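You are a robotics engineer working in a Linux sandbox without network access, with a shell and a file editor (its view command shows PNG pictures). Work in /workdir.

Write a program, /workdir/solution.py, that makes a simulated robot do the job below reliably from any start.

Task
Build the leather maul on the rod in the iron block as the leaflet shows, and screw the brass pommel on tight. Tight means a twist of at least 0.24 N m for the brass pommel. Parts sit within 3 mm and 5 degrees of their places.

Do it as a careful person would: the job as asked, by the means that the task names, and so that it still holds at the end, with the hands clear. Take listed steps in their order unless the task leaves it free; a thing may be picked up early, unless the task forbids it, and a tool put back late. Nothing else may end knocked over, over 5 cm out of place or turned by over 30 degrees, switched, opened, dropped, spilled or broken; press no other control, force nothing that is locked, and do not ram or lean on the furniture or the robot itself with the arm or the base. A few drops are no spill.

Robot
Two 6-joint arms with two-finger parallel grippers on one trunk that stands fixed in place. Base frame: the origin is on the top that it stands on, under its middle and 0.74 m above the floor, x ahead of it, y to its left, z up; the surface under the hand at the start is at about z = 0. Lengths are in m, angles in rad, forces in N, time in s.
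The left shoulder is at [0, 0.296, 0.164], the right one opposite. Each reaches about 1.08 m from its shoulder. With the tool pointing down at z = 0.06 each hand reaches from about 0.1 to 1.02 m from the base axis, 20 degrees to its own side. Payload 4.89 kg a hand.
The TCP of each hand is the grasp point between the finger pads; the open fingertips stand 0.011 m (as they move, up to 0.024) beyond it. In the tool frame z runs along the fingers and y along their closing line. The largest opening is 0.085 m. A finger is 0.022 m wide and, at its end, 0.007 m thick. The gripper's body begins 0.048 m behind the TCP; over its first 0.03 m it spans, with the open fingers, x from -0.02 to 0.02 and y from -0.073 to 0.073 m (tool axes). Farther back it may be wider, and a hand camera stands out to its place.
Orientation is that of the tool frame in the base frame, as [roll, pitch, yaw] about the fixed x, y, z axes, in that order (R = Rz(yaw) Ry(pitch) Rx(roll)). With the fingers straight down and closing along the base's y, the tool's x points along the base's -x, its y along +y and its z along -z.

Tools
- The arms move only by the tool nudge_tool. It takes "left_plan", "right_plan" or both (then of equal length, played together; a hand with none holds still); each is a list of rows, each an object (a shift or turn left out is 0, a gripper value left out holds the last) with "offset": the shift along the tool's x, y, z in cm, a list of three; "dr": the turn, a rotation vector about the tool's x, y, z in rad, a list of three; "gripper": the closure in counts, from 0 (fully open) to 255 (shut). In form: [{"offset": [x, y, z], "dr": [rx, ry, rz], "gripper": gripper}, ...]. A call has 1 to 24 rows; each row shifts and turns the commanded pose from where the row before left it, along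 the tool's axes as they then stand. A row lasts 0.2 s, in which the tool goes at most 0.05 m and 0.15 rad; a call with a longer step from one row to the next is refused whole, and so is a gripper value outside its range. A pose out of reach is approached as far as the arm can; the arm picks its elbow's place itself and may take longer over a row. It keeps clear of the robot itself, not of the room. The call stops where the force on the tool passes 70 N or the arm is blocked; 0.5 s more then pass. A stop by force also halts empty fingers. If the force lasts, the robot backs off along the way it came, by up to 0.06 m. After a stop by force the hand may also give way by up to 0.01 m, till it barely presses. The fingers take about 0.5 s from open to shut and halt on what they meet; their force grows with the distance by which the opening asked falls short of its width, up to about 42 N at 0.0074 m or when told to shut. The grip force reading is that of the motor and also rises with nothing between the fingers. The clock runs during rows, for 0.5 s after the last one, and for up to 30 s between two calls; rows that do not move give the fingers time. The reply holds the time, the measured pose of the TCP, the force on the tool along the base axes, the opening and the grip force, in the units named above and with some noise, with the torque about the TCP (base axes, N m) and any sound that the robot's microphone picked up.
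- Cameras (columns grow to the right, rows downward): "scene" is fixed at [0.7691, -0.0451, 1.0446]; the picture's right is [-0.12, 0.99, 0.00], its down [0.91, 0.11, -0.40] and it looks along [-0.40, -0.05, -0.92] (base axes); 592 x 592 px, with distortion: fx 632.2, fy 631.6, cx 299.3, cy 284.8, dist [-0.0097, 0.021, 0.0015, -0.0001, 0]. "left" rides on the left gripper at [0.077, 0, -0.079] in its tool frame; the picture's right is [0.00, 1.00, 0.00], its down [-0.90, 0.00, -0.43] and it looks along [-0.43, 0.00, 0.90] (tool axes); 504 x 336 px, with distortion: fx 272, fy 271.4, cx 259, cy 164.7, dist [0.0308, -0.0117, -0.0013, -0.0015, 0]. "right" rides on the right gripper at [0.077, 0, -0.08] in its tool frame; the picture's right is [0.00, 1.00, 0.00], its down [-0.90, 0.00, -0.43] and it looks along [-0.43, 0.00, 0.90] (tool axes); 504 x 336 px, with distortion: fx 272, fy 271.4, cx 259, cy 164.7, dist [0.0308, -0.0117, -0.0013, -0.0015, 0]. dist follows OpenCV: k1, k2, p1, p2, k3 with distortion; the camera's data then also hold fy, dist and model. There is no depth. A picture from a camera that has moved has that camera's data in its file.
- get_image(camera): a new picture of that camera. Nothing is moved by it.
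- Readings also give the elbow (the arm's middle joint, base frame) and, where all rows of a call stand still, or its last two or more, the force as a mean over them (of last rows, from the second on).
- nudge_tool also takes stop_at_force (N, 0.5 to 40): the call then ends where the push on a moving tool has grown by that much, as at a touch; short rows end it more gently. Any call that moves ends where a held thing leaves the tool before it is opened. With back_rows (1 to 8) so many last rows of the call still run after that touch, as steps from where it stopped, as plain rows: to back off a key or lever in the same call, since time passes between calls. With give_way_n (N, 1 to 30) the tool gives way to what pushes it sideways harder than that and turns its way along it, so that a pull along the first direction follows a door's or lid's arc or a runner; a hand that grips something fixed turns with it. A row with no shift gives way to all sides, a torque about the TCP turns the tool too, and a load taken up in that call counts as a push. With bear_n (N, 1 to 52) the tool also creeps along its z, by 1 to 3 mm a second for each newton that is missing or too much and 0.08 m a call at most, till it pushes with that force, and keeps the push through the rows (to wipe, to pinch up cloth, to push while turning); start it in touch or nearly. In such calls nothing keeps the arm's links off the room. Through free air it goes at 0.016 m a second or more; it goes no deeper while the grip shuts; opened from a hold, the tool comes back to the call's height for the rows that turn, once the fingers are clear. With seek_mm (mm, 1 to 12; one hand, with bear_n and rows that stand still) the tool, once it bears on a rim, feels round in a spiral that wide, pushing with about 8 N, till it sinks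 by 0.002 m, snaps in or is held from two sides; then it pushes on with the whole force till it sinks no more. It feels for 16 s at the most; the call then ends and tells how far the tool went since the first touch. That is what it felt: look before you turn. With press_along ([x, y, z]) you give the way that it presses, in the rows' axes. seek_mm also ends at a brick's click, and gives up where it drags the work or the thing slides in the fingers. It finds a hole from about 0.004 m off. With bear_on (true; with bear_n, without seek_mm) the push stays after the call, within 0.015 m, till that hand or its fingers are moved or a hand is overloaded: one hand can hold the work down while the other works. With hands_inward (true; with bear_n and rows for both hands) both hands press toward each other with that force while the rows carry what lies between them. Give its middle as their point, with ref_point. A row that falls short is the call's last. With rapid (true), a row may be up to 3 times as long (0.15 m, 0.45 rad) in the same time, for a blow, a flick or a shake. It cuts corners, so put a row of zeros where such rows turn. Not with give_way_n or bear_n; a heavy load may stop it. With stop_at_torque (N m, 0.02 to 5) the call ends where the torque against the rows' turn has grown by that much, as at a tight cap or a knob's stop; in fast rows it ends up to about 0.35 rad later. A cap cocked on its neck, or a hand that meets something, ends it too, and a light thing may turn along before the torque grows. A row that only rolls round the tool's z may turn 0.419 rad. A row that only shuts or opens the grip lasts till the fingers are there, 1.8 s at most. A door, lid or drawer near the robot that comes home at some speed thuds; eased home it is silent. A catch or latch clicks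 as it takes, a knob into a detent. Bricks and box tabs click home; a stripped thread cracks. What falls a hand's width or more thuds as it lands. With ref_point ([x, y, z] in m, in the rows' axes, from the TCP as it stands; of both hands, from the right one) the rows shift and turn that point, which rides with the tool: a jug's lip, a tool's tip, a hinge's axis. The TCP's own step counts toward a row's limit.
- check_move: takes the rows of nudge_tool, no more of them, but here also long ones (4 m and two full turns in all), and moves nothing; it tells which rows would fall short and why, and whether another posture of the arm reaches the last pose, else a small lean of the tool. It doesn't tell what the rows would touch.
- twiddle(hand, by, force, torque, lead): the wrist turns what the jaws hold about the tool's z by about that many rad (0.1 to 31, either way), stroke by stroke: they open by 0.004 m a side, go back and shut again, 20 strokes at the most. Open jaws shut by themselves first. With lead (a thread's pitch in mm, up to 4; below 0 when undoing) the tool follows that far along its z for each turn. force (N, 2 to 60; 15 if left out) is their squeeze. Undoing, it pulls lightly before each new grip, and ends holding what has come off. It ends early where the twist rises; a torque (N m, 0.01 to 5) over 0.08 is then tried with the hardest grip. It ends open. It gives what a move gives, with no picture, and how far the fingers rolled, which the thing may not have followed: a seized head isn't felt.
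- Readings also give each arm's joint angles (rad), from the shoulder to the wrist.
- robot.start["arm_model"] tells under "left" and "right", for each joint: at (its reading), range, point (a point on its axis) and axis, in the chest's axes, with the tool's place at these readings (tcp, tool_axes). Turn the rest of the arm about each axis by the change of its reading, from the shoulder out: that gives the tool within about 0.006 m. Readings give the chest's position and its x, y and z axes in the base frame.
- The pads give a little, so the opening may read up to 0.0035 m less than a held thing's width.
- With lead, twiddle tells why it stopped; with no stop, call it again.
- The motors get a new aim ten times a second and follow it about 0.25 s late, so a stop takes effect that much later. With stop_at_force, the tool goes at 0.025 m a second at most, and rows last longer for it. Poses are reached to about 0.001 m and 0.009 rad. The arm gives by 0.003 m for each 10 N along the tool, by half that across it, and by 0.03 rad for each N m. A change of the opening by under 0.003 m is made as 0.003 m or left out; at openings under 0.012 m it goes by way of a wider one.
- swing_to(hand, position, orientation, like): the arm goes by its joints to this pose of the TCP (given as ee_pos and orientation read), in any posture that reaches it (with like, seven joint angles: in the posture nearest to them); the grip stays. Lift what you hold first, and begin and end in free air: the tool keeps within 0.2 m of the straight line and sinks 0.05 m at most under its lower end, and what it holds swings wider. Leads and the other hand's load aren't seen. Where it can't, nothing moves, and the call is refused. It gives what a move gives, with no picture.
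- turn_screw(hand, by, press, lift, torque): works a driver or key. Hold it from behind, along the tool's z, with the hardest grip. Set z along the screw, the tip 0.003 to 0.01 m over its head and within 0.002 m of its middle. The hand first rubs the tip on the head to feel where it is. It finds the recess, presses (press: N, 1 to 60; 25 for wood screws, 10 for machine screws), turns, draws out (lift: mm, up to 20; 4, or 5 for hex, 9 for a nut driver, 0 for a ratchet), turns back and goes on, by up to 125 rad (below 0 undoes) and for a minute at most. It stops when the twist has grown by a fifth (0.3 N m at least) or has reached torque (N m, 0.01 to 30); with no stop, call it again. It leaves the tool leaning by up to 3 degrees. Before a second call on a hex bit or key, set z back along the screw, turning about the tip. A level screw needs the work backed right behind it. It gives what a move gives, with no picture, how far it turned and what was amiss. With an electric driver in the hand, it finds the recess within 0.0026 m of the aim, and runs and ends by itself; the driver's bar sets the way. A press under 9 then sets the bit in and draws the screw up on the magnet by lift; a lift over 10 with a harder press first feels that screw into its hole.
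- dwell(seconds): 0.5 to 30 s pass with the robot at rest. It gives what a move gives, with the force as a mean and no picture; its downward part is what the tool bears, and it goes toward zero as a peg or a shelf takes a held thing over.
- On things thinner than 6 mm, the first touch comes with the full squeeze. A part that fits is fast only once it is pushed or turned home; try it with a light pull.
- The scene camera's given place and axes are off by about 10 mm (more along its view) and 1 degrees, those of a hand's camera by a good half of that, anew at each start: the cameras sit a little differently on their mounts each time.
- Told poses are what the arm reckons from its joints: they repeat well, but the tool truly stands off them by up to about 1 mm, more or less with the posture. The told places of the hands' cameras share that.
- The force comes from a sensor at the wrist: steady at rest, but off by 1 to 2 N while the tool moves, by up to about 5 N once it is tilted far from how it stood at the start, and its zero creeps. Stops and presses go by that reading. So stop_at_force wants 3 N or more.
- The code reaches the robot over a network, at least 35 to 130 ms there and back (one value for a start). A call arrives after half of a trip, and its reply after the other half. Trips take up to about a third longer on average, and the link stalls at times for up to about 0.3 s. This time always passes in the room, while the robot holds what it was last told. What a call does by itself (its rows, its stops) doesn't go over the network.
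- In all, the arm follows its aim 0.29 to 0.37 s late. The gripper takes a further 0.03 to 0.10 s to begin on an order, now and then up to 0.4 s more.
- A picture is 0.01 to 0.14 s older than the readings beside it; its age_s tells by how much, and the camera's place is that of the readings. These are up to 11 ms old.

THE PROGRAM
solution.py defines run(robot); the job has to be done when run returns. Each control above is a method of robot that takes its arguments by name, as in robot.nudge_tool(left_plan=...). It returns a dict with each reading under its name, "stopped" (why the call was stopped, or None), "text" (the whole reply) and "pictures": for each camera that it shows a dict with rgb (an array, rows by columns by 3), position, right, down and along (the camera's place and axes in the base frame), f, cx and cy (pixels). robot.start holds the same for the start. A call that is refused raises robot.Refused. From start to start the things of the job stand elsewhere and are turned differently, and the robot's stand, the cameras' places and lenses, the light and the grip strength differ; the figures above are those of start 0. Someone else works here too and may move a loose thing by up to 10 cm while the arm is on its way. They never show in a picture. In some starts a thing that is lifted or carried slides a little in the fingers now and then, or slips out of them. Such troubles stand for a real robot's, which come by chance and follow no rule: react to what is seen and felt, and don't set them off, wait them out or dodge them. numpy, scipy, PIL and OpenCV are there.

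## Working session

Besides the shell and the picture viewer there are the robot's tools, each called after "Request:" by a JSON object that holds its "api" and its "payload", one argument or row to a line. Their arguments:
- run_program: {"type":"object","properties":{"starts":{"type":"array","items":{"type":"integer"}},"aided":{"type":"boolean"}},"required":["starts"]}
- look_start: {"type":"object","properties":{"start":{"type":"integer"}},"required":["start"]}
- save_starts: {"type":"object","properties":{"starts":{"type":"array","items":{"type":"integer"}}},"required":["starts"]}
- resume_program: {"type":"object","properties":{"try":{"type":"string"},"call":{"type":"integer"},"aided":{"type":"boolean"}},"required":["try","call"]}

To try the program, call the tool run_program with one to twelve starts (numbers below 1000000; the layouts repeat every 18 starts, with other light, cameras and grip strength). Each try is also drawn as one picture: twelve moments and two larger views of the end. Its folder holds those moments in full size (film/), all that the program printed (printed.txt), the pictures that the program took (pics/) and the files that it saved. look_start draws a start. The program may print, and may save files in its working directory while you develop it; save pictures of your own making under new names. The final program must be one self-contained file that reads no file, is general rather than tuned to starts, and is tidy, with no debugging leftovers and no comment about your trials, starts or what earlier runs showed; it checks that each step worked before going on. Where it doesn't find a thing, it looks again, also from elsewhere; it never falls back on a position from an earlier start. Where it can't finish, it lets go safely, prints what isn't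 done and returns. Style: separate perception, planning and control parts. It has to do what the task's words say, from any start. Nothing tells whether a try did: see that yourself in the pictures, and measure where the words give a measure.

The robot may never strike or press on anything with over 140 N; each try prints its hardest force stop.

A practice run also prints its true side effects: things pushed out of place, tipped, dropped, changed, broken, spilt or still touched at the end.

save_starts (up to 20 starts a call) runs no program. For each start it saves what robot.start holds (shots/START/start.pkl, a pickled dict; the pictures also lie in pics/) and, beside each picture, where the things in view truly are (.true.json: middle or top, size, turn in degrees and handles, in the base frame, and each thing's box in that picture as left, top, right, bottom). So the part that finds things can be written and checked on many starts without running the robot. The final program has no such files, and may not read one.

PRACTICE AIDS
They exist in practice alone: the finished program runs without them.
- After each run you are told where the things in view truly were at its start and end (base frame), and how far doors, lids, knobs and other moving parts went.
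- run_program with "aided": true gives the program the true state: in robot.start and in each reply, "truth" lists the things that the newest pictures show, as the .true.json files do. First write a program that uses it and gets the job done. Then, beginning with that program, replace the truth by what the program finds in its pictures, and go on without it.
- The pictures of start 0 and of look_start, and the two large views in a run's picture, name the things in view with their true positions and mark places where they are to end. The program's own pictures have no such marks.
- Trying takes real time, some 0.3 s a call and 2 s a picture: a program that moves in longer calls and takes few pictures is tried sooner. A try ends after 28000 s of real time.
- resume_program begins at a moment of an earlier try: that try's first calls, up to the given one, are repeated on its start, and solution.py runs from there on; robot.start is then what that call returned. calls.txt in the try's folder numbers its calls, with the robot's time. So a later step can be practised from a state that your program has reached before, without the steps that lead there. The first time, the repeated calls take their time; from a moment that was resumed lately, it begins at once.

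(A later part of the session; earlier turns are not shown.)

View /workdir/tmp/m0.png

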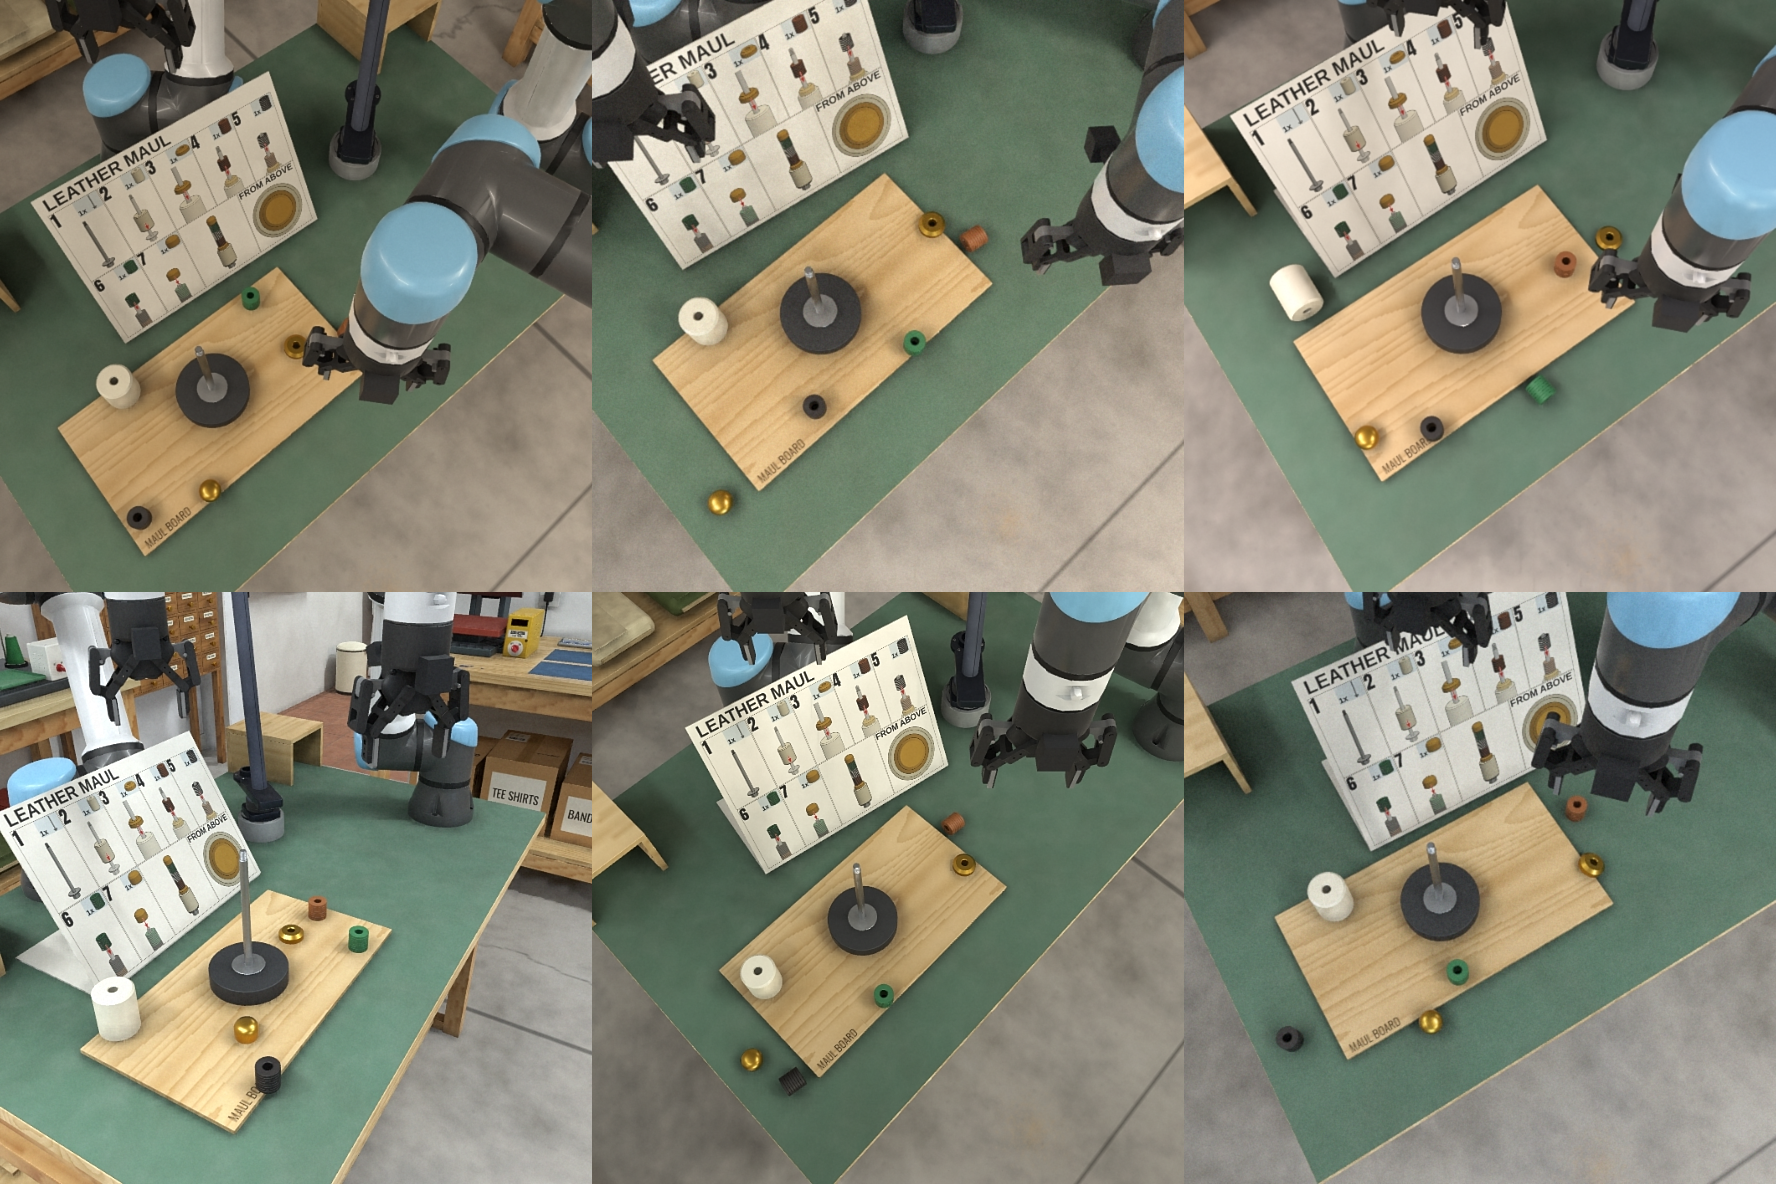

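View /workdir/tmp/m1.png

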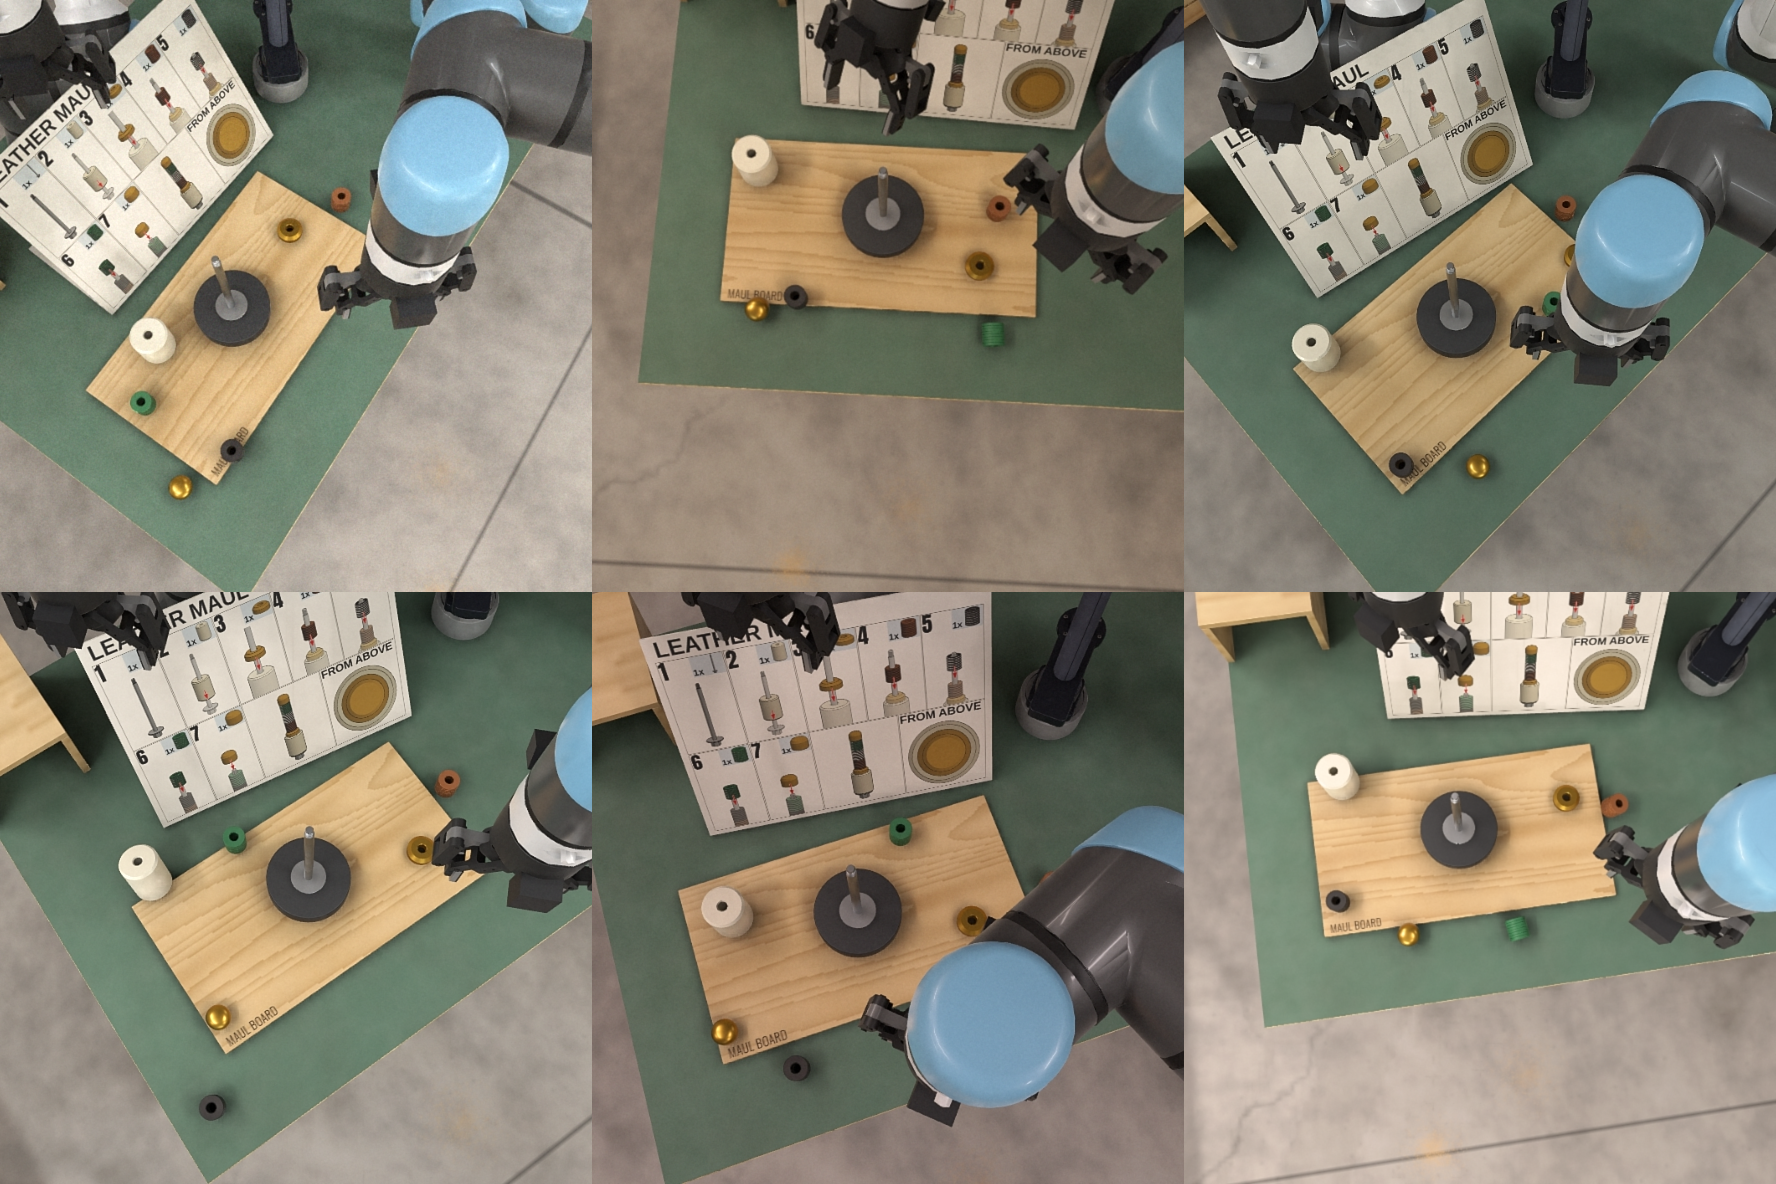

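View /workdir/tmp/m2.png

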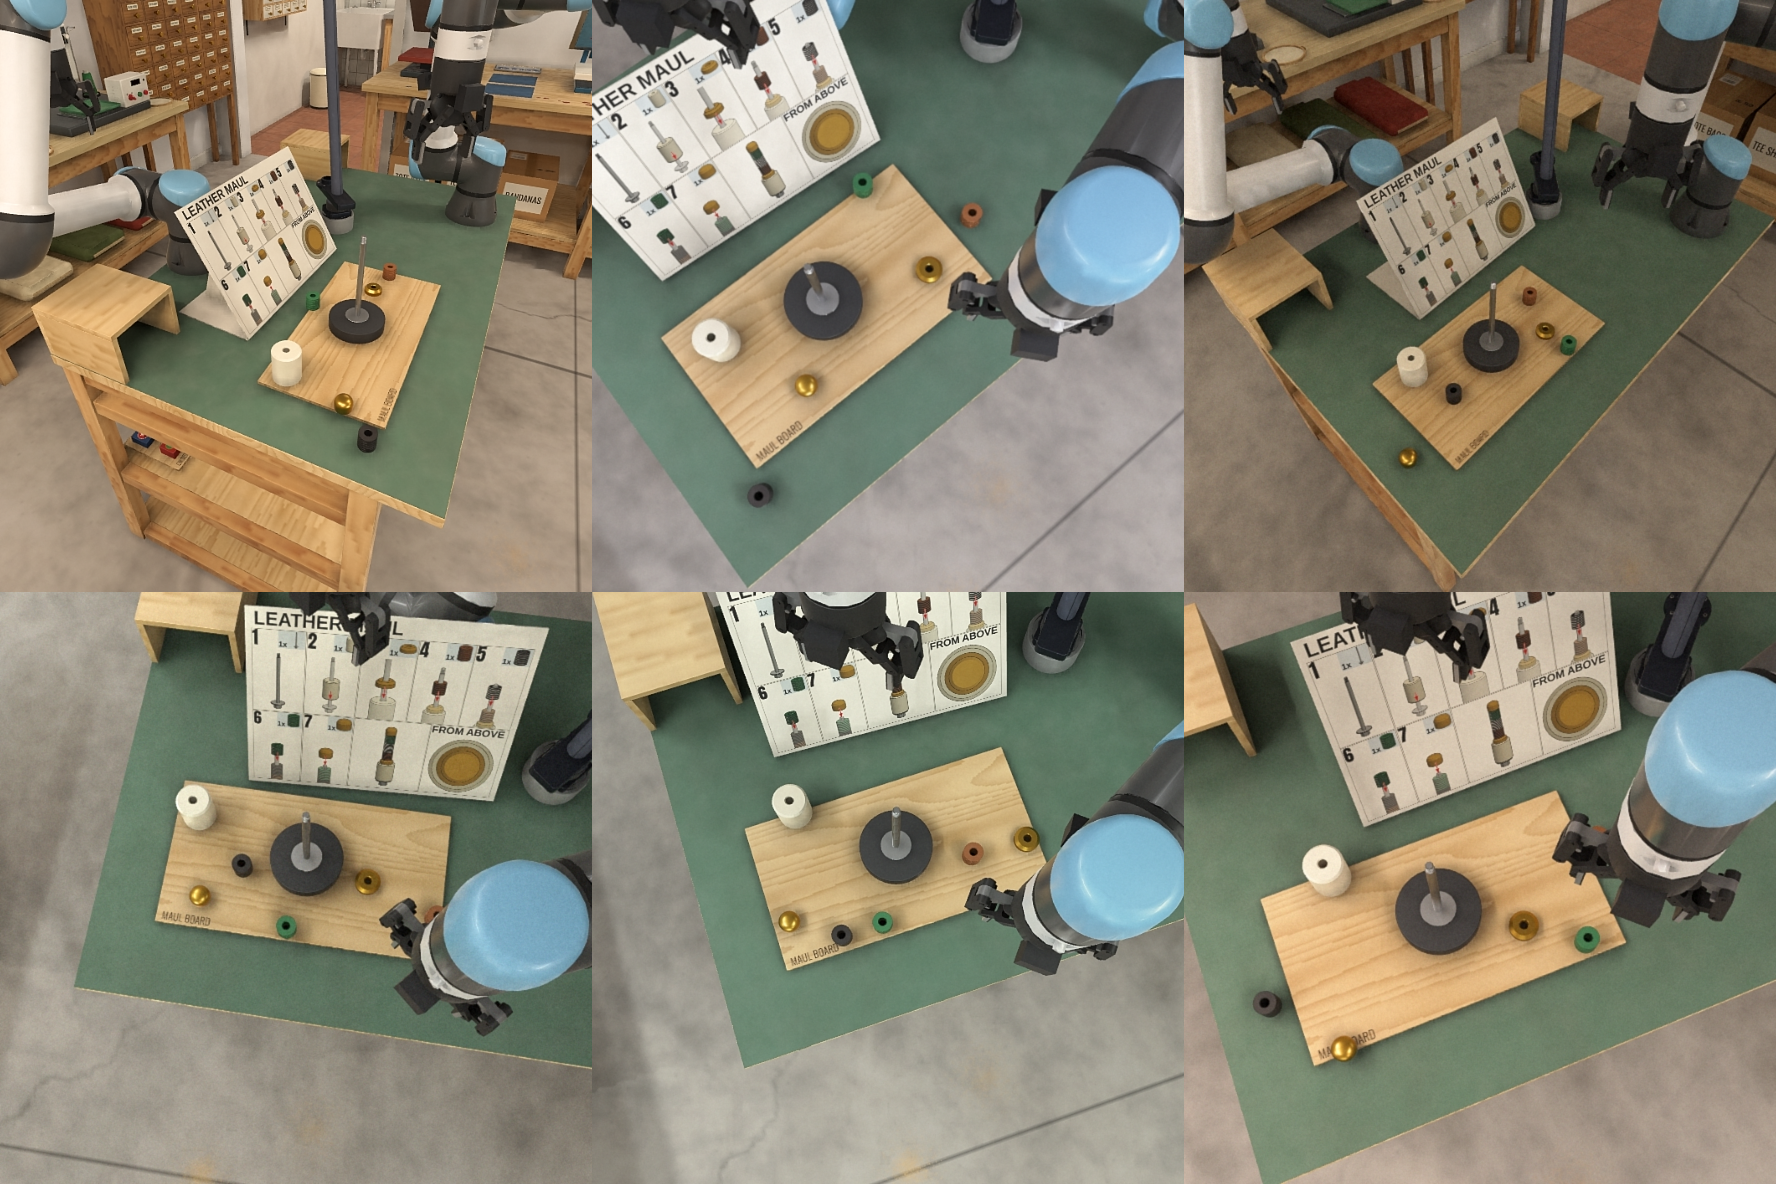

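```bash
cd /workdir; python3 -c "
import json,pickle,numpy as np
for i in range(18):
    s=pickle.load(open(f'shots/{i}/start.pkl','rb'))
    T={}
    for c in ['scene','left','right']:
        for t in json.load(open(f'shots/{i}/pics/000_{c}.true.json'))['things']: T[t['name']]=t
    print(i,'L',s['left_ee_pos'],s['left_orientation'],'R',s['right_ee_pos'],s['right_orientation'],'cam',s['pictures']['scene']['position'],s['pictures']['scene']['f'],s['pictures']['left']['f'],s['pictures']['right']['f'])
    for n,t in T.items(): print('    ',n[:12].ljust(12),t['centre'],t['yaw'],t['tilt'],t['foot_top_z'], t['size'] if i<2 or t['tilt'] else '')
"
```

```text
0 L [0.56, 0.0317, 0.3758] [3.142, 0.0, 3.14] R [0.2755, -0.2743, 0.5126] [3.142, 0.004, 3.14] cam [ 0.7691 -0.0451  1.0446] 632.2 272.0 272.0
     maul head    [0.532, -0.333, 0.044] -63.0 0 [0.009, 0.079] [0.056, 0.055, 0.07]
     brass collar [0.414, -0.061, 0.016] 164.0 0 [0.009, 0.023] [0.042, 0.042, 0.014]
     brown leathe [0.373, 0.026, 0.02] -14.0 21 [-0.002, 0.043] [0.032, 0.03, 0.032]
     black leathe [0.721, -0.258, 0.025] 141.0 0 [0.009, 0.041] [0.032, 0.03, 0.032]
     green leathe [0.341, -0.151, 0.025] -56.0 0 [0.009, 0.041] [0.032, 0.03, 0.032]
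     brass pommel [0.668, -0.16, 0.022] 11.0 0 [0.009, 0.034] [0.034, 0.034, 0.025]
     maul rod     [0.511, -0.186, 0.125] 138.0 0 [0.019, 0.232] [0.05, 0.05, 0.213]
     iron block   [0.511, -0.186, 0.023] 138.0 0 [0.009, 0.037] [0.12, 0.12, 0.028]
     maul board   [0.518, -0.178, 0.005] 138.0 0 [0.0, 0.009] [0.46, 0.25, 0.009]
     maul leaflet [0.23, -0.272, 0.133] 135.0 0 [0.0, 0.265] [0.42, 0.193, 0.265]
1 L [0.5544, 0.0856, 0.3562] [3.14, -0.002, 3.14] R [0.4416, -0.3458, 0.4265] [3.141, 0.0, 3.141] cam [ 0.7812 -0.1445  1.034 ] 708.2 272.0 272.0
     maul head    [0.513, -0.379, 0.044] -25.0 0 [0.009, 0.079] [0.056, 0.055, 0.07]
     brass collar [0.37, -0.032, 0.016] -153.0 0 [0.009, 0.023] [0.042, 0.042, 0.014]
     brown leathe [0.398, 0.031, 0.015] 30.0 90 [-0.005, 0.035] [0.032, 0.03, 0.032]
     black leathe [0.644, -0.225, 0.025] -66.0 0 [0.009, 0.041] [0.032, 0.03, 0.032]
     green leathe [0.56, -0.075, 0.025] 80.0 0 [0.009, 0.041] [0.032, 0.03, 0.032]
     brass pommel [0.765, -0.361, 0.013] 12.0 0 [0.0, 0.025] [0.034, 0.034, 0.025]
     maul rod     [0.506, -0.211, 0.125] 128.0 0 [0.019, 0.232] [0.05, 0.05, 0.213]
     maul leaflet [0.23, -0.286, 0.133] 120.0 0 [0.0, 0.265] [0.42, 0.193, 0.265]
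     iron block   [0.506, -0.211, 0.023] 128.0 0 [0.009, 0.037] [0.12, 0.12, 0.028]
2 L [0.5597, 0.0416, 0.3282] [-3.142, 0.0, -3.142] R [0.3031, -0.2432, 0.3852] [3.14, 0.0, 3.141] cam [ 0.8303 -0.0801  1.0317] 693.4 272.0 272.0
     maul head    [0.53, -0.437, 0.027] -46.0 90 [-0.006, 0.061] [0.056, 0.055, 0.07]
     brass collar [0.339, 0.016, 0.007] 147.0 0 [0.0, 0.014] 
     brown leathe [0.405, -0.046, 0.025] -41.0 0 [0.009, 0.041] 
     black leathe [0.689, -0.191, 0.025] -45.0 0 [0.009, 0.041] 
     green leathe [0.602, -0.049, 0.015] -38.0 90 [-0.006, 0.037] [0.032, 0.03, 0.032]
     brass pommel [0.719, -0.279, 0.022] -95.0 0 [0.009, 0.034] 
     maul leaflet [0.268, -0.323, 0.133] 138.0 0 [0.0, 0.265] 
     maul rod     [0.512, -0.186, 0.125] 137.0 0 [0.019, 0.232] 
     iron block   [0.512, -0.186, 0.023] 137.0 0 [0.009, 0.037] 
     maul board   [0.519, -0.178, 0.005] 137.0 0 [0.0, 0.009] 
3 L [0.561, 0.0056, 0.3729] [3.141, 0.0, -3.141] R [0.2943, -0.2534, 0.3756] [3.142, 0.0, 3.141] cam [ 1.1923 -0.3796  0.6344] 633.2 272.0 272.0
     maul head    [0.506, -0.375, 0.044] -29.0 0 [0.009, 0.079] 
     brass collar [0.396, -0.081, 0.016] -24.0 0 [0.009, 0.023] 
     brown leathe [0.356, -0.017, 0.025] -48.0 0 [0.009, 0.041] 
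     black leathe [0.673, -0.218, 0.025] -100.0 0 [0.009, 0.041] 
     green leathe [0.463, 0.009, 0.025] -65.0 0 [0.009, 0.041] 
     brass pommel [0.584, -0.218, 0.022] 92.0 0 [0.009, 0.034] 
     maul leaflet [0.226, -0.284, 0.133] 128.0 0 [0.0, 0.265] 
     maul rod     [0.474, -0.179, 0.125] 128.0 0 [0.019, 0.232] 
     iron block   [0.474, -0.179, 0.023] 128.0 0 [0.009, 0.037] 
     maul board   [0.482, -0.173, 0.005] 128.0 0 [0.0, 0.009] 
4 L [0.4746, 0.0074, 0.429] [3.142, 0.0, -3.14] R [0.2509, -0.2968, 0.3963] [3.141, 0.002, 3.142] cam [ 0.8786 -0.1502  0.9948] 613.5 272.0 272.0
     maul head    [0.596, -0.363, 0.044] -163.0 0 [0.009, 0.079] 
     brass collar [0.376, -0.021, 0.016] 7.0 0 [0.009, 0.023] 
     brown leathe [0.29, -0.038, 0.015] 41.0 90 [-0.006, 0.037] [0.032, 0.03, 0.032]
     black leathe [0.754, -0.306, 0.015] 35.0 90 [-0.006, 0.037] [0.032, 0.03, 0.032]
     green leathe [0.622, -0.165, 0.025] 51.0 0 [0.009, 0.041] 
     brass pommel [0.721, -0.373, 0.013] -120.0 0 [0.0, 0.025] 
     maul leaflet [0.191, -0.267, 0.133] 125.0 0 [0.0, 0.265] 
     maul rod     [0.488, -0.203, 0.125] 136.0 0 [0.019, 0.232] 
5 L [0.4749, -0.0212, 0.4299] [-3.141, 0.0, -3.14] R [0.2893, -0.259, 0.3539] [3.14, 0.0, 3.141] cam [ 0.8204 -0.044   1.0348] 703.4 272.0 272.0
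     maul head    [0.531, -0.367, 0.044] -159.0 0 [0.009, 0.079] 
     brass collar [0.365, 0.002, 0.014] -61.0 22 [-0.002, 0.03] [0.042, 0.042, 0.014]
     brown leathe [0.277, -0.043, 0.016] -154.0 0 [0.0, 0.032] 
     black leathe [0.742, -0.36, 0.016] 28.0 0 [0.0, 0.032] 
     green leathe [0.589, -0.154, 0.025] 15.0 0 [0.009, 0.041] 
     brass pommel [0.667, -0.172, 0.017] -58.0 18 [-0.002, 0.035] [0.034, 0.034, 0.025]
     maul leaflet [0.214, -0.262, 0.133] 135.0 0 [0.0, 0.265] 
     maul rod     [0.489, -0.21, 0.125] 136.0 0 [0.019, 0.232] 
     iron block   [0.489, -0.21, 0.023] 136.0 0 [0.009, 0.037] 
     maul board   [0.496, -0.203, 0.005] 136.0 0 [0.0, 0.009] 
6 L [0.5588, 0.0492, 0.3513] [-3.142, 0.0, -3.141] R [0.2695, -0.2786, 0.3649] [3.14, 0.002, 3.141] cam [ 0.7375 -0.0734  0.9645] 632.7 272.0 272.0
     maul head    [0.476, -0.259, 0.044] -146.0 0 [0.009, 0.079] 
     brass collar [0.31, -0.027, 0.016] 59.0 0 [0.009, 0.023] 
     brown leathe [0.269, 0.066, 0.016] 180.0 0 [0.0, 0.032] 
     black leathe [0.653, -0.16, 0.025] -91.0 0 [0.009, 0.041] 
     green leathe [0.565, -0.284, 0.025] 129.0 0 [0.009, 0.041] 
     brass pommel [0.692, -0.241, 0.013] -81.0 0 [0.0, 0.025] 
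     maul leaflet [0.196, -0.247, 0.133] 134.0 0 [0.0, 0.265] 
     maul rod     [0.435, -0.136, 0.125] 138.0 0 [0.019, 0.232] 
     iron block   [0.435, -0.136, 0.023] 138.0 0 [0.009, 0.037] 
     maul board   [0.441, -0.128, 0.005] 138.0 0 [0.0, 0.009] 
7 L [0.3822, 0.0696, 0.4133] [-3.142, 0.0, -3.141] R [0.3736, -0.202, 0.272] [3.007, 0.481, 3.107] cam [0.6125 0.0558 1.04  ] 727.6 272.0 272.0
     maul head    [0.478, -0.324, 0.044] -68.0 0 [0.009, 0.079] 
     brass collar [0.361, 0.015, 0.016] -119.0 0 [0.009, 0.023] 
     brown leathe [0.281, -0.022, 0.025] 107.0 0 [0.009, 0.041] 
     black leathe [0.579, -0.144, 0.025] 105.0 0 [0.009, 0.041] 
     green leathe [0.422, 0.098, 0.015] -45.0 90 [-0.006, 0.037] [0.032, 0.03, 0.032]
     brass pommel [0.63, -0.174, 0.018] -153.0 23 [-0.002, 0.037] [0.034, 0.034, 0.025]
     maul rod     [0.406, -0.137, 0.125] 131.0 0 [0.019, 0.232] 
     iron block   [0.406, -0.137, 0.023] 131.0 0 [0.009, 0.037] 
     maul board   [0.414, -0.131, 0.005] 131.0 0 [0.0, 0.009] 
     maul leaflet [0.155, -0.248, 0.133] 128.0 0 [0.0, 0.265] 
8 L [0.5609, 0.0098, 0.3256] [3.141, 0.0, -3.142] R [0.3821, -0.282, 0.3931] [3.138, -0.004, 3.142] cam [ 0.7409 -0.069   0.9732] 669.5 272.0 272.0
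     maul head    [0.511, -0.34, 0.044] 41.0 0 [0.009, 0.079] 
     brass collar [0.318, 0.037, 0.016] 118.0 0 [0.009, 0.023] 
     brown leathe [0.235, 0.013, 0.016] 174.0 0 [0.0, 0.032] 
     black leathe [0.663, -0.197, 0.025] 82.0 0 [0.009, 0.041] 
     green leathe [0.406, 0.002, 0.025] -158.0 0 [0.009, 0.041] 
     brass pommel [0.654, -0.09, 0.013] 51.0 0 [0.0, 0.025] 
     maul rod     [0.439, -0.143, 0.125] 139.0 0 [0.019, 0.232] 
     maul leaflet [0.212, -0.267, 0.133] 130.0 0 [0.0, 0.265] 
     iron block   [0.439, -0.143, 0.023] 139.0 0 [0.009, 0.037] 
     maul board   [0.446, -0.135, 0.005] 139.0 0 [0.0, 0.009] 
9 L [0.5604, 0.0238, 0.3672] [-3.142, 0.0, -3.142] R [0.3911, -0.4024, 0.3739] [3.141, 0.002, 3.141] cam [ 0.7807 -0.1318  1.0199] 719.9 272.0 272.0
     maul head    [0.53, -0.397, 0.04] 167.0 15 [-0.003, 0.084] [0.056, 0.055, 0.07]
     brass collar [0.422, -0.016, 0.016] -97.0 0 [0.009, 0.023] 
     brown leathe [0.312, 0.009, 0.016] 102.0 0 [0.0, 0.032] 
     black leathe [0.824, -0.243, 0.016] 119.0 0 [0.0, 0.032] 
     green leathe [0.456, -0.286, 0.025] 93.0 0 [0.009, 0.041] 
     brass pommel [0.708, -0.258, 0.022] -97.0 0 [0.009, 0.034] 
     maul rod     [0.496, -0.171, 0.125] 134.0 0 [0.019, 0.232] 
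     maul leaflet [0.247, -0.284, 0.133] 126.0 0 [0.0, 0.265] 
     iron block   [0.496, -0.171, 0.023] 134.0 0 [0.009, 0.037] 
     maul board   [0.504, -0.164, 0.005] 134.0 0 [0.0, 0.009] 
10 L [0.56, 0.0222, 0.3543] [3.141, -0.002, -3.139] R [0.2717, -0.2777, 0.3812] [3.142, -0.002, -3.142] cam [ 0.6005 -0.014   0.9713] 715.7 272.0 272.0
     maul head    [0.482, -0.296, 0.044] -111.0 0 [0.009, 0.079] 
     brass collar [0.358, 0.011, 0.016] -94.0 0 [0.009, 0.023] 
     brown leathe [0.267, 0.096, 0.016] 61.0 0 [0.0, 0.032] 
     black leathe [0.631, -0.128, 0.016] -26.0 0 [0.0, 0.032] 
     green leathe [0.279, -0.129, 0.025] 62.0 0 [0.009, 0.041] 
     brass pommel [0.625, -0.235, 0.022] 159.0 0 [0.009, 0.034] 
     maul leaflet [0.186, -0.265, 0.133] 125.0 0 [0.0, 0.265] 
     maul rod     [0.411, -0.137, 0.125] 131.0 0 [0.019, 0.232] 
     iron block   [0.411, -0.137, 0.023] 131.0 0 [0.009, 0.037] 
     maul board   [0.418, -0.131, 0.005] 131.0 0 [0.0, 0.009] 
11 L [0.4661, 0.0905, 0.406] [-3.141, 0.0, 3.142] R [0.3892, -0.2718, 0.3662] [3.139, 0.0, 3.14] cam [ 0.6377 -0.0035  1.0529] 678.7 272.0 272.0
     maul head    [0.523, -0.355, 0.044] -168.0 0 [0.009, 0.079] 
     brass collar [0.327, -0.056, 0.016] -154.0 0 [0.009, 0.023] 
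     brown leathe [0.292, 0.013, 0.02] 73.0 18 [-0.002, 0.042] [0.032, 0.03, 0.032]
     black leathe [0.675, -0.238, 0.025] -6.0 0 [0.009, 0.041] 
     green leathe [0.541, 0.007, 0.015] -37.0 90 [-0.006, 0.037] [0.032, 0.03, 0.032]
     brass pommel [0.65, -0.121, 0.017] 102.0 18 [-0.002, 0.036] [0.034, 0.034, 0.025]
     maul rod     [0.473, -0.159, 0.125] 135.0 0 [0.019, 0.232] 
     maul leaflet [0.185, -0.266, 0.133] 130.0 0 [0.0, 0.265] 
     iron block   [0.473, -0.159, 0.023] 135.0 0 [0.009, 0.037] 
     maul board   [0.48, -0.151, 0.005] 135.0 0 [0.0, 0.009] 
12 L [0.4746, -0.0071, 0.389] [-3.141, 0.0, 3.142] R [0.085, -0.6381, 0.3722] [-3.14, -0.002, -3.14] cam [ 1.1372 -0.4783  0.6708] 468.8 272.0 272.0
     maul head    [0.541, -0.31, 0.044] 22.0 0 [0.009, 0.079] 
     brass collar [0.342, -0.038, 0.016] -107.0 0 [0.009, 0.023] 
     brown leathe [0.3, 0.024, 0.025] 45.0 0 [0.009, 0.041] 
     black leathe [0.72, -0.224, 0.016] -120.0 0 [0.0, 0.032] 
     green leathe [0.353, -0.194, 0.025] -145.0 0 [0.009, 0.041] 
     brass pommel [0.643, -0.235, 0.022] 54.0 0 [0.009, 0.034] 
     maul rod     [0.444, -0.126, 0.125] 137.0 0 [0.019, 0.232] 
     iron block   [0.444, -0.126, 0.023] 137.0 0 [0.009, 0.037] 
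     maul board   [0.451, -0.118, 0.005] 137.0 0 [0.0, 0.009] 
13 L [0.5583, 0.0553, 0.3548] [3.14, 0.0, -3.14] R [0.3565, -0.3134, 0.4199] [-3.141, 0.002, -3.139] cam [ 0.6994 -0.0569  1.0097] 649.0 272.0 272.0
     maul head    [0.606, -0.327, 0.044] 174.0 0 [0.009, 0.079] 
     brass collar [0.435, -0.035, 0.016] -179.0 0 [0.009, 0.023] 
     brown leathe [0.336, 0.017, 0.016] 45.0 0 [0.0, 0.032] 
     black leathe [0.812, -0.22, 0.016] -84.0 0 [0.0, 0.032] 
     green leathe [0.319, -0.162, 0.025] 128.0 0 [0.009, 0.041] 
     brass pommel [0.647, -0.186, 0.022] -40.0 0 [0.009, 0.034] 
     maul leaflet [0.308, -0.367, 0.133] 135.0 0 [0.0, 0.265] 
     maul rod     [0.515, -0.186, 0.125] 139.0 0 [0.019, 0.232] 
     iron block   [0.515, -0.186, 0.023] 139.0 0 [0.009, 0.037] 
     maul board   [0.522, -0.179, 0.005] 139.0 0 [0.0, 0.009] 
14 L [0.4725, 0.0459, 0.4255] [3.141, 0.0, 3.141] R [0.1029, -0.6337, 0.3723] [3.141, 0.002, 3.141] cam [ 1.0365 -0.2082  0.9059] 491.2 272.0 272.0
     maul head    [0.524, -0.325, 0.044] 52.0 0 [0.009, 0.079] 
     brass collar [0.424, -0.043, 0.016] 134.0 0 [0.009, 0.023] 
     brown leathe [0.335, -0.07, 0.025] -104.0 0 [0.009, 0.041] 
     black leathe [0.576, -0.244, 0.025] 54.0 0 [0.009, 0.041] 
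     green leathe [0.471, -0.001, 0.025] 2.0 0 [0.009, 0.041] 
     brass pommel [0.696, -0.328, 0.013] -14.0 0 [0.0, 0.025] 
     maul rod     [0.464, -0.165, 0.125] 134.0 0 [0.019, 0.232] 
15 L [0.4644, 0.0969, 0.3578] [3.141, 0.0, -3.141] R [0.2804, -0.2688, 0.3773] [3.142, 0.0, 3.14] cam [0.6019 0.071  1.0238] 631.2 272.0 272.0
     maul head    [0.506, -0.336, 0.044] -20.0 0 [0.009, 0.079] 
     brass collar [0.368, -0.064, 0.016] 102.0 0 [0.009, 0.023] 
     brown leathe [0.327, 0.051, 0.025] -135.0 0 [0.009, 0.041] 
     black leathe [0.508, -0.215, 0.025] -65.0 0 [0.009, 0.041] 
     green leathe [0.519, -0.09, 0.025] 112.0 0 [0.009, 0.041] 
     brass pommel [0.592, -0.221, 0.022] -88.0 0 [0.009, 0.034] 
     maul leaflet [0.186, -0.251, 0.133] 134.0 0 [0.0, 0.265] 
     maul rod     [0.421, -0.156, 0.125] 131.0 0 [0.019, 0.232] 
     iron block   [0.421, -0.156, 0.023] 131.0 0 [0.009, 0.037] 
     maul board   [0.428, -0.149, 0.005] 131.0 0 [0.0, 0.009] 
16 L [0.5564, 0.0718, 0.3677] [-3.142, 0.0, 3.141] R [0.3734, -0.2014, 0.434] [3.141, 0.002, -3.14] cam [ 0.6796 -0.0205  1.0333] 640.8 272.0 272.0
     maul head    [0.451, -0.302, 0.044] 109.0 0 [0.009, 0.079] 
     brass collar [0.354, 0.074, 0.016] 117.0 0 [0.009, 0.023] 
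     brown leathe [0.414, -0.001, 0.025] -113.0 0 [0.009, 0.041] 
     black leathe [0.615, -0.149, 0.025] -11.0 0 [0.009, 0.041] 
     green leathe [0.573, -0.097, 0.025] 80.0 0 [0.009, 0.041] 
     brass pommel [0.625, -0.238, 0.022] 56.0 0 [0.009, 0.034] 
     maul rod     [0.448, -0.122, 0.125] 130.0 0 [0.019, 0.232] 
     iron block   [0.448, -0.122, 0.023] 130.0 0 [0.009, 0.037] 
     maul leaflet [0.168, -0.268, 0.133] 127.0 0 [0.0, 0.265] 
     maul board   [0.456, -0.116, 0.005] 130.0 0 [0.0, 0.009] 
17 L [0.4733, 0.0366, 0.4212] [3.141, 0.0, -3.142] R [0.3024, -0.2435, 0.3823] [3.142, 0.0, -3.141] cam [ 0.6976 -0.0152  1.0808] 777.7 272.0 272.0
     maul head    [0.475, -0.337, 0.044] 70.0 0 [0.009, 0.079] 
     brass collar [0.439, -0.056, 0.016] 54.0 0 [0.009, 0.023] 
     brown leathe [0.284, -0.005, 0.02] 21.0 18 [-0.001, 0.042] [0.032, 0.03, 0.032]
     black leathe [0.672, -0.34, 0.016] -56.0 0 [0.0, 0.032] 
     green leathe [0.428, 0.033, 0.025] -119.0 0 [0.009, 0.041] 
     brass pommel [0.687, -0.218, 0.022] 149.0 0 [0.009, 0.034] 
     maul leaflet [0.169, -0.246, 0.133] 134.0 0 [0.0, 0.265] 
     maul rod     [0.466, -0.173, 0.125] 133.0 0 [0.019, 0.232] 
     iron block   [0.466, -0.173, 0.023] 133.0 0 [0.009, 0.037] 
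     maul board   [0.473, -0.167, 0.005] 133.0 0 [0.0, 0.009] 
```

```bash
cd /workdir; python3 -c "
import cv2,numpy as np
a=cv2.imread('shots/10/pics/000_scene.png')[0:260,40:420]
b=cv2.imread('shots/3/pics/000_scene.png')[130:560,0:420]
a=cv2.resize(a,None,fx=3,fy=3,interpolation=cv2.INTER_CUBIC)
b=cv2.resize(b,None,fx=3,fy=3,interpolation=cv2.INTER_CUBIC)
cv2.imwrite('tmp/a.png',a);cv2.imwrite('tmp/b.png',b)
"
```

```text
(no output)
```

View /workdir/tmp/b.png

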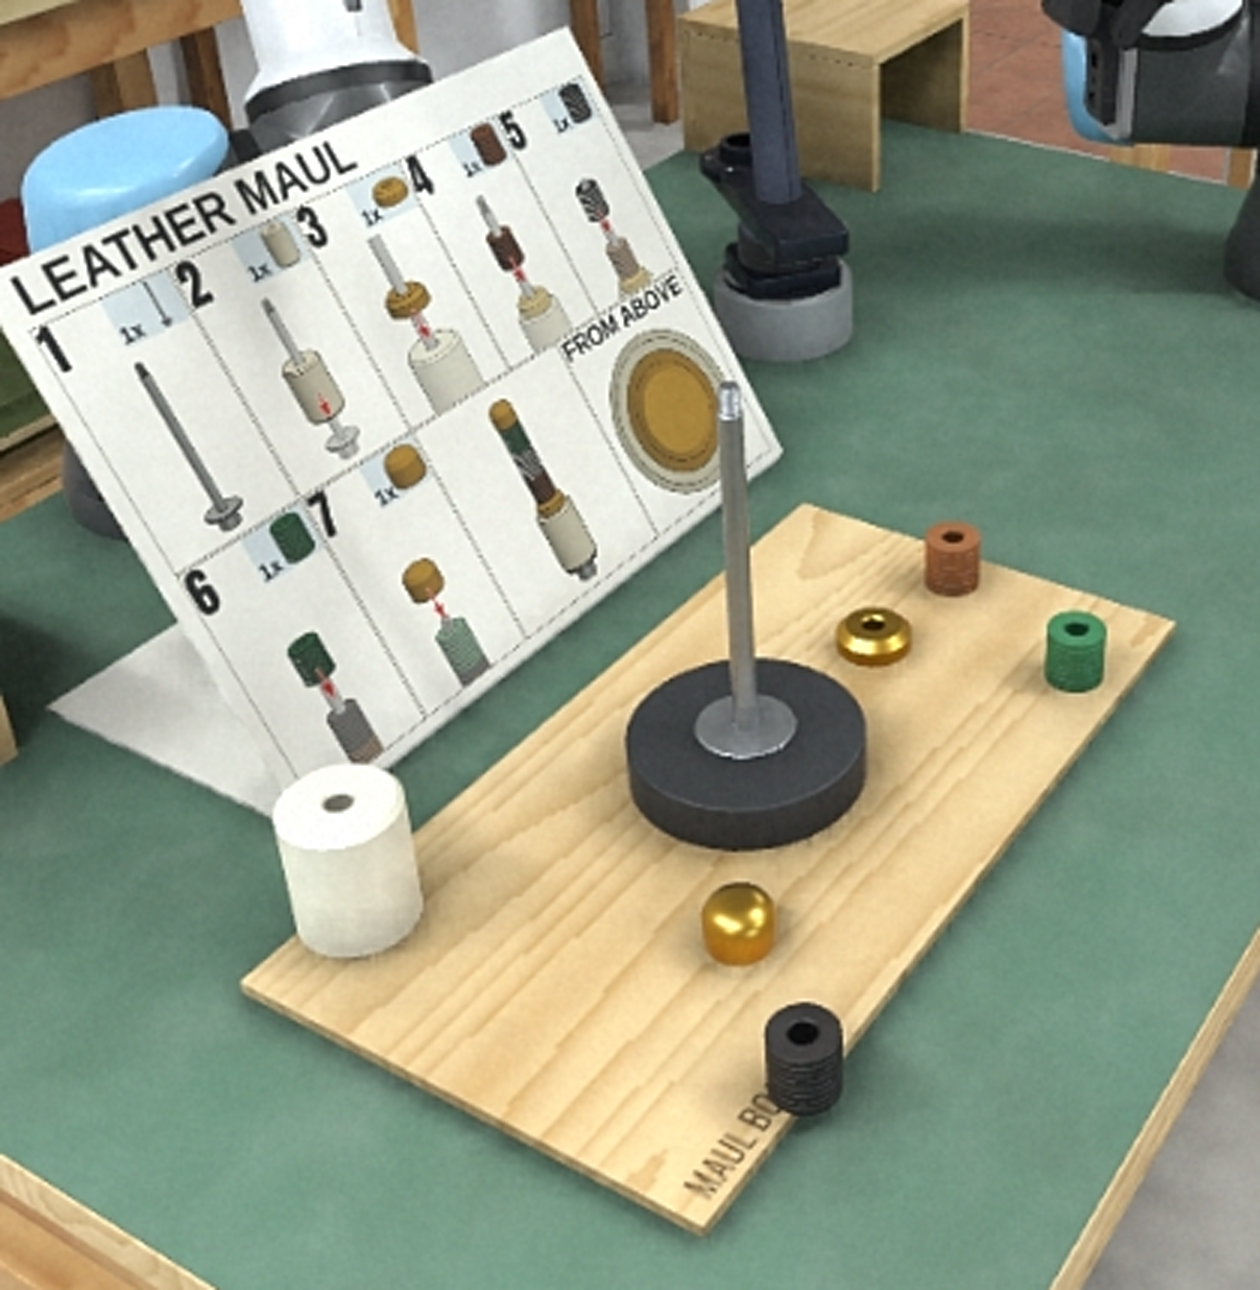

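```bash
cd /workdir; mkdir -p dev; cat > dev/base.py <<'EOF'
import numpy as np, pickle, time
from scipy.spatial.transform import Rotation as Rot
np.set_printoptions(precision=4, suppress=True, linewidth=160)
def pose(R,p):
    T=np.eye(4);T[:3,:3]=R;T[:3,3]=p;return T
def tool_R(az, tilt):
    """az: direction of the tool's -x when vertical; tilt>0: tool z leans toward az"""
    return Rot.from_euler('z',az).as_matrix()@Rot.from_euler('y',-tilt).as_matrix()@np.diag([-1.,1,-1])
class Bot:
    def __init__(s,robot):
        s.r=robot; s.last=robot.start; s.log=[]; s.truth={}
        s.note(robot.start)
    def note(s,rep):
        s.last={**s.last,**rep}
        for t in (rep.get('truth') or {}).get('things',[]) if isinstance(rep.get('truth'),dict) else (rep.get('truth') or []):
            s.truth[t['name']]=t
        return rep
    def T(s,h):
        return pose(Rot.from_euler('xyz',s.last[h+'_orientation']).as_matrix(),s.last[h+'_ee_pos'])
    def rows(s,T0,T1,step=0.04,turn=0.12):
        rv=Rot.from_matrix(T0[:3,:3].T@T1[:3,:3]).as_rotvec(); d=T1[:3,3]-T0[:3,3]
        n=max(1,int(np.ceil(max(np.linalg.norm(d)/step,np.linalg.norm(rv)/turn))))
        out=[]
        for i in range(n):
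            R=T0[:3,:3]@Rot.from_rotvec(rv*i/n).as_matrix()
            out.append({'offset':(100*R.T@d/n).tolist(),'dr':(rv/n).tolist()})
        return out
    def move(s,h,T,step=0.04,turn=0.12,**kw):
        rows=s.rows(s.T(h),T,step,turn)
        for i in range(0,len(rows),24):
            rep=s.note(s.r.nudge_tool(**{h+'_plan':rows[i:i+24]},**kw))
            if rep['stopped']: print('STOP',rep['stopped']);break
        E=np.linalg.inv(T)@s.T(h)
        print('move',h,T[:3,3],'err',E[:3,3]*1000,Rot.from_matrix(E[:3,:3]).as_rotvec(),'F',s.last[h+'_wrist_force'],'t',s.last['t'],list(rep.get('pictures',{})))
        return rep
    def grip(s,h,c):
        rep=s.note(s.r.nudge_tool(**{h+'_plan':[{'gripper':c}]}))
        print('grip',c,s.last[h+'_opening'],s.last[h+'_grasp_force'],'t',s.last['t']);return rep
    def pic(s,c):
        rep=s.note(s.r.get_image(camera=c)); s.log.append((c,{k:v for k,v in s.last.items() if k!='pictures'},rep['pictures'][c])); return rep['pictures'][c]
    def save(s): pickle.dump(s.log,open('log.pkl','wb'))
EOF
cat > dev/e1.py <<'EOF'
def run(robot):
    import os,sys
    print(os.getcwd(),sys.version, [a for a in dir(robot) if not a.startswith('_')])
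    print(robot.start.get('truth'))
    b=Bot(robot)
    P=lambda n:np.array(b.truth[n]['centre'])
    rep=b.move('left',pose(tool_R(0,0),[0.5,0.25,0.38]))
    print(rep['text']); print({k:v for k,v in rep.items() if k not in('pictures','text')})
    rod=P('maul rod')
    b.move('right',pose(tool_R(0,0),[rod[0],rod[1],0.38]))
    rep=b.note(robot.get_image(camera='right')); print(rep['text']); print(list(rep))
    b.move('right',pose(tool_R(0,0),[rod[0],rod[1],0.265])); b.pic('right'); b.pic('scene')
    b.move('right',pose(tool_R(0,0),[rod[0]+0.04,rod[1],0.265])); b.pic('right')
    for n in ['brass pommel','black leather grip','maul head','green leather grip']:
        p=P(n)
        b.move('right',pose(tool_R(0,0),[*b.T('right')[:2,3],0.33]))
        b.move('right',pose(tool_R(0,0),[p[0],p[1],0.33]))
        if n=='brass pommel':
            b.move('right',pose(tool_R(0,0),[p[0]+.05,p[1],0.2]));b.pic('right');continue
        b.move('right',pose(tool_R(0,0),[p[0],p[1],p[2]+0.08])); b.pic('right')
    b.move('right',pose(tool_R(0,0),[*b.T('right')[:2,3],0.36]))
    b.move('right',pose(tool_R(0,0),[0.6,-0.1,0.36]))
    # left hand looks at the right gripper
    b.move('left',pose(tool_R(-np.pi/2,1.15),[0.6,0.1,0.38])); b.pic('left'); b.pic('scene')
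    b.move('right',pose(tool_R(np.pi/2,0),[0.6,-0.1,0.36])); b.pic('left')
    b.grip('right',165); b.pic('left'); b.pic('right')
    b.move('right',pose(tool_R(-np.pi/2,0),[0.6,-0.1,0.36]) if 0 else pose(tool_R(0,0),[0.6,-0.1,0.36])); b.pic('left')
    for c in [0,50,100,150,200,255]: b.grip('right',c)
    b.save()
EOF
cat dev/base.py dev/e1.py > solution.py
```

```text
(no output)
```

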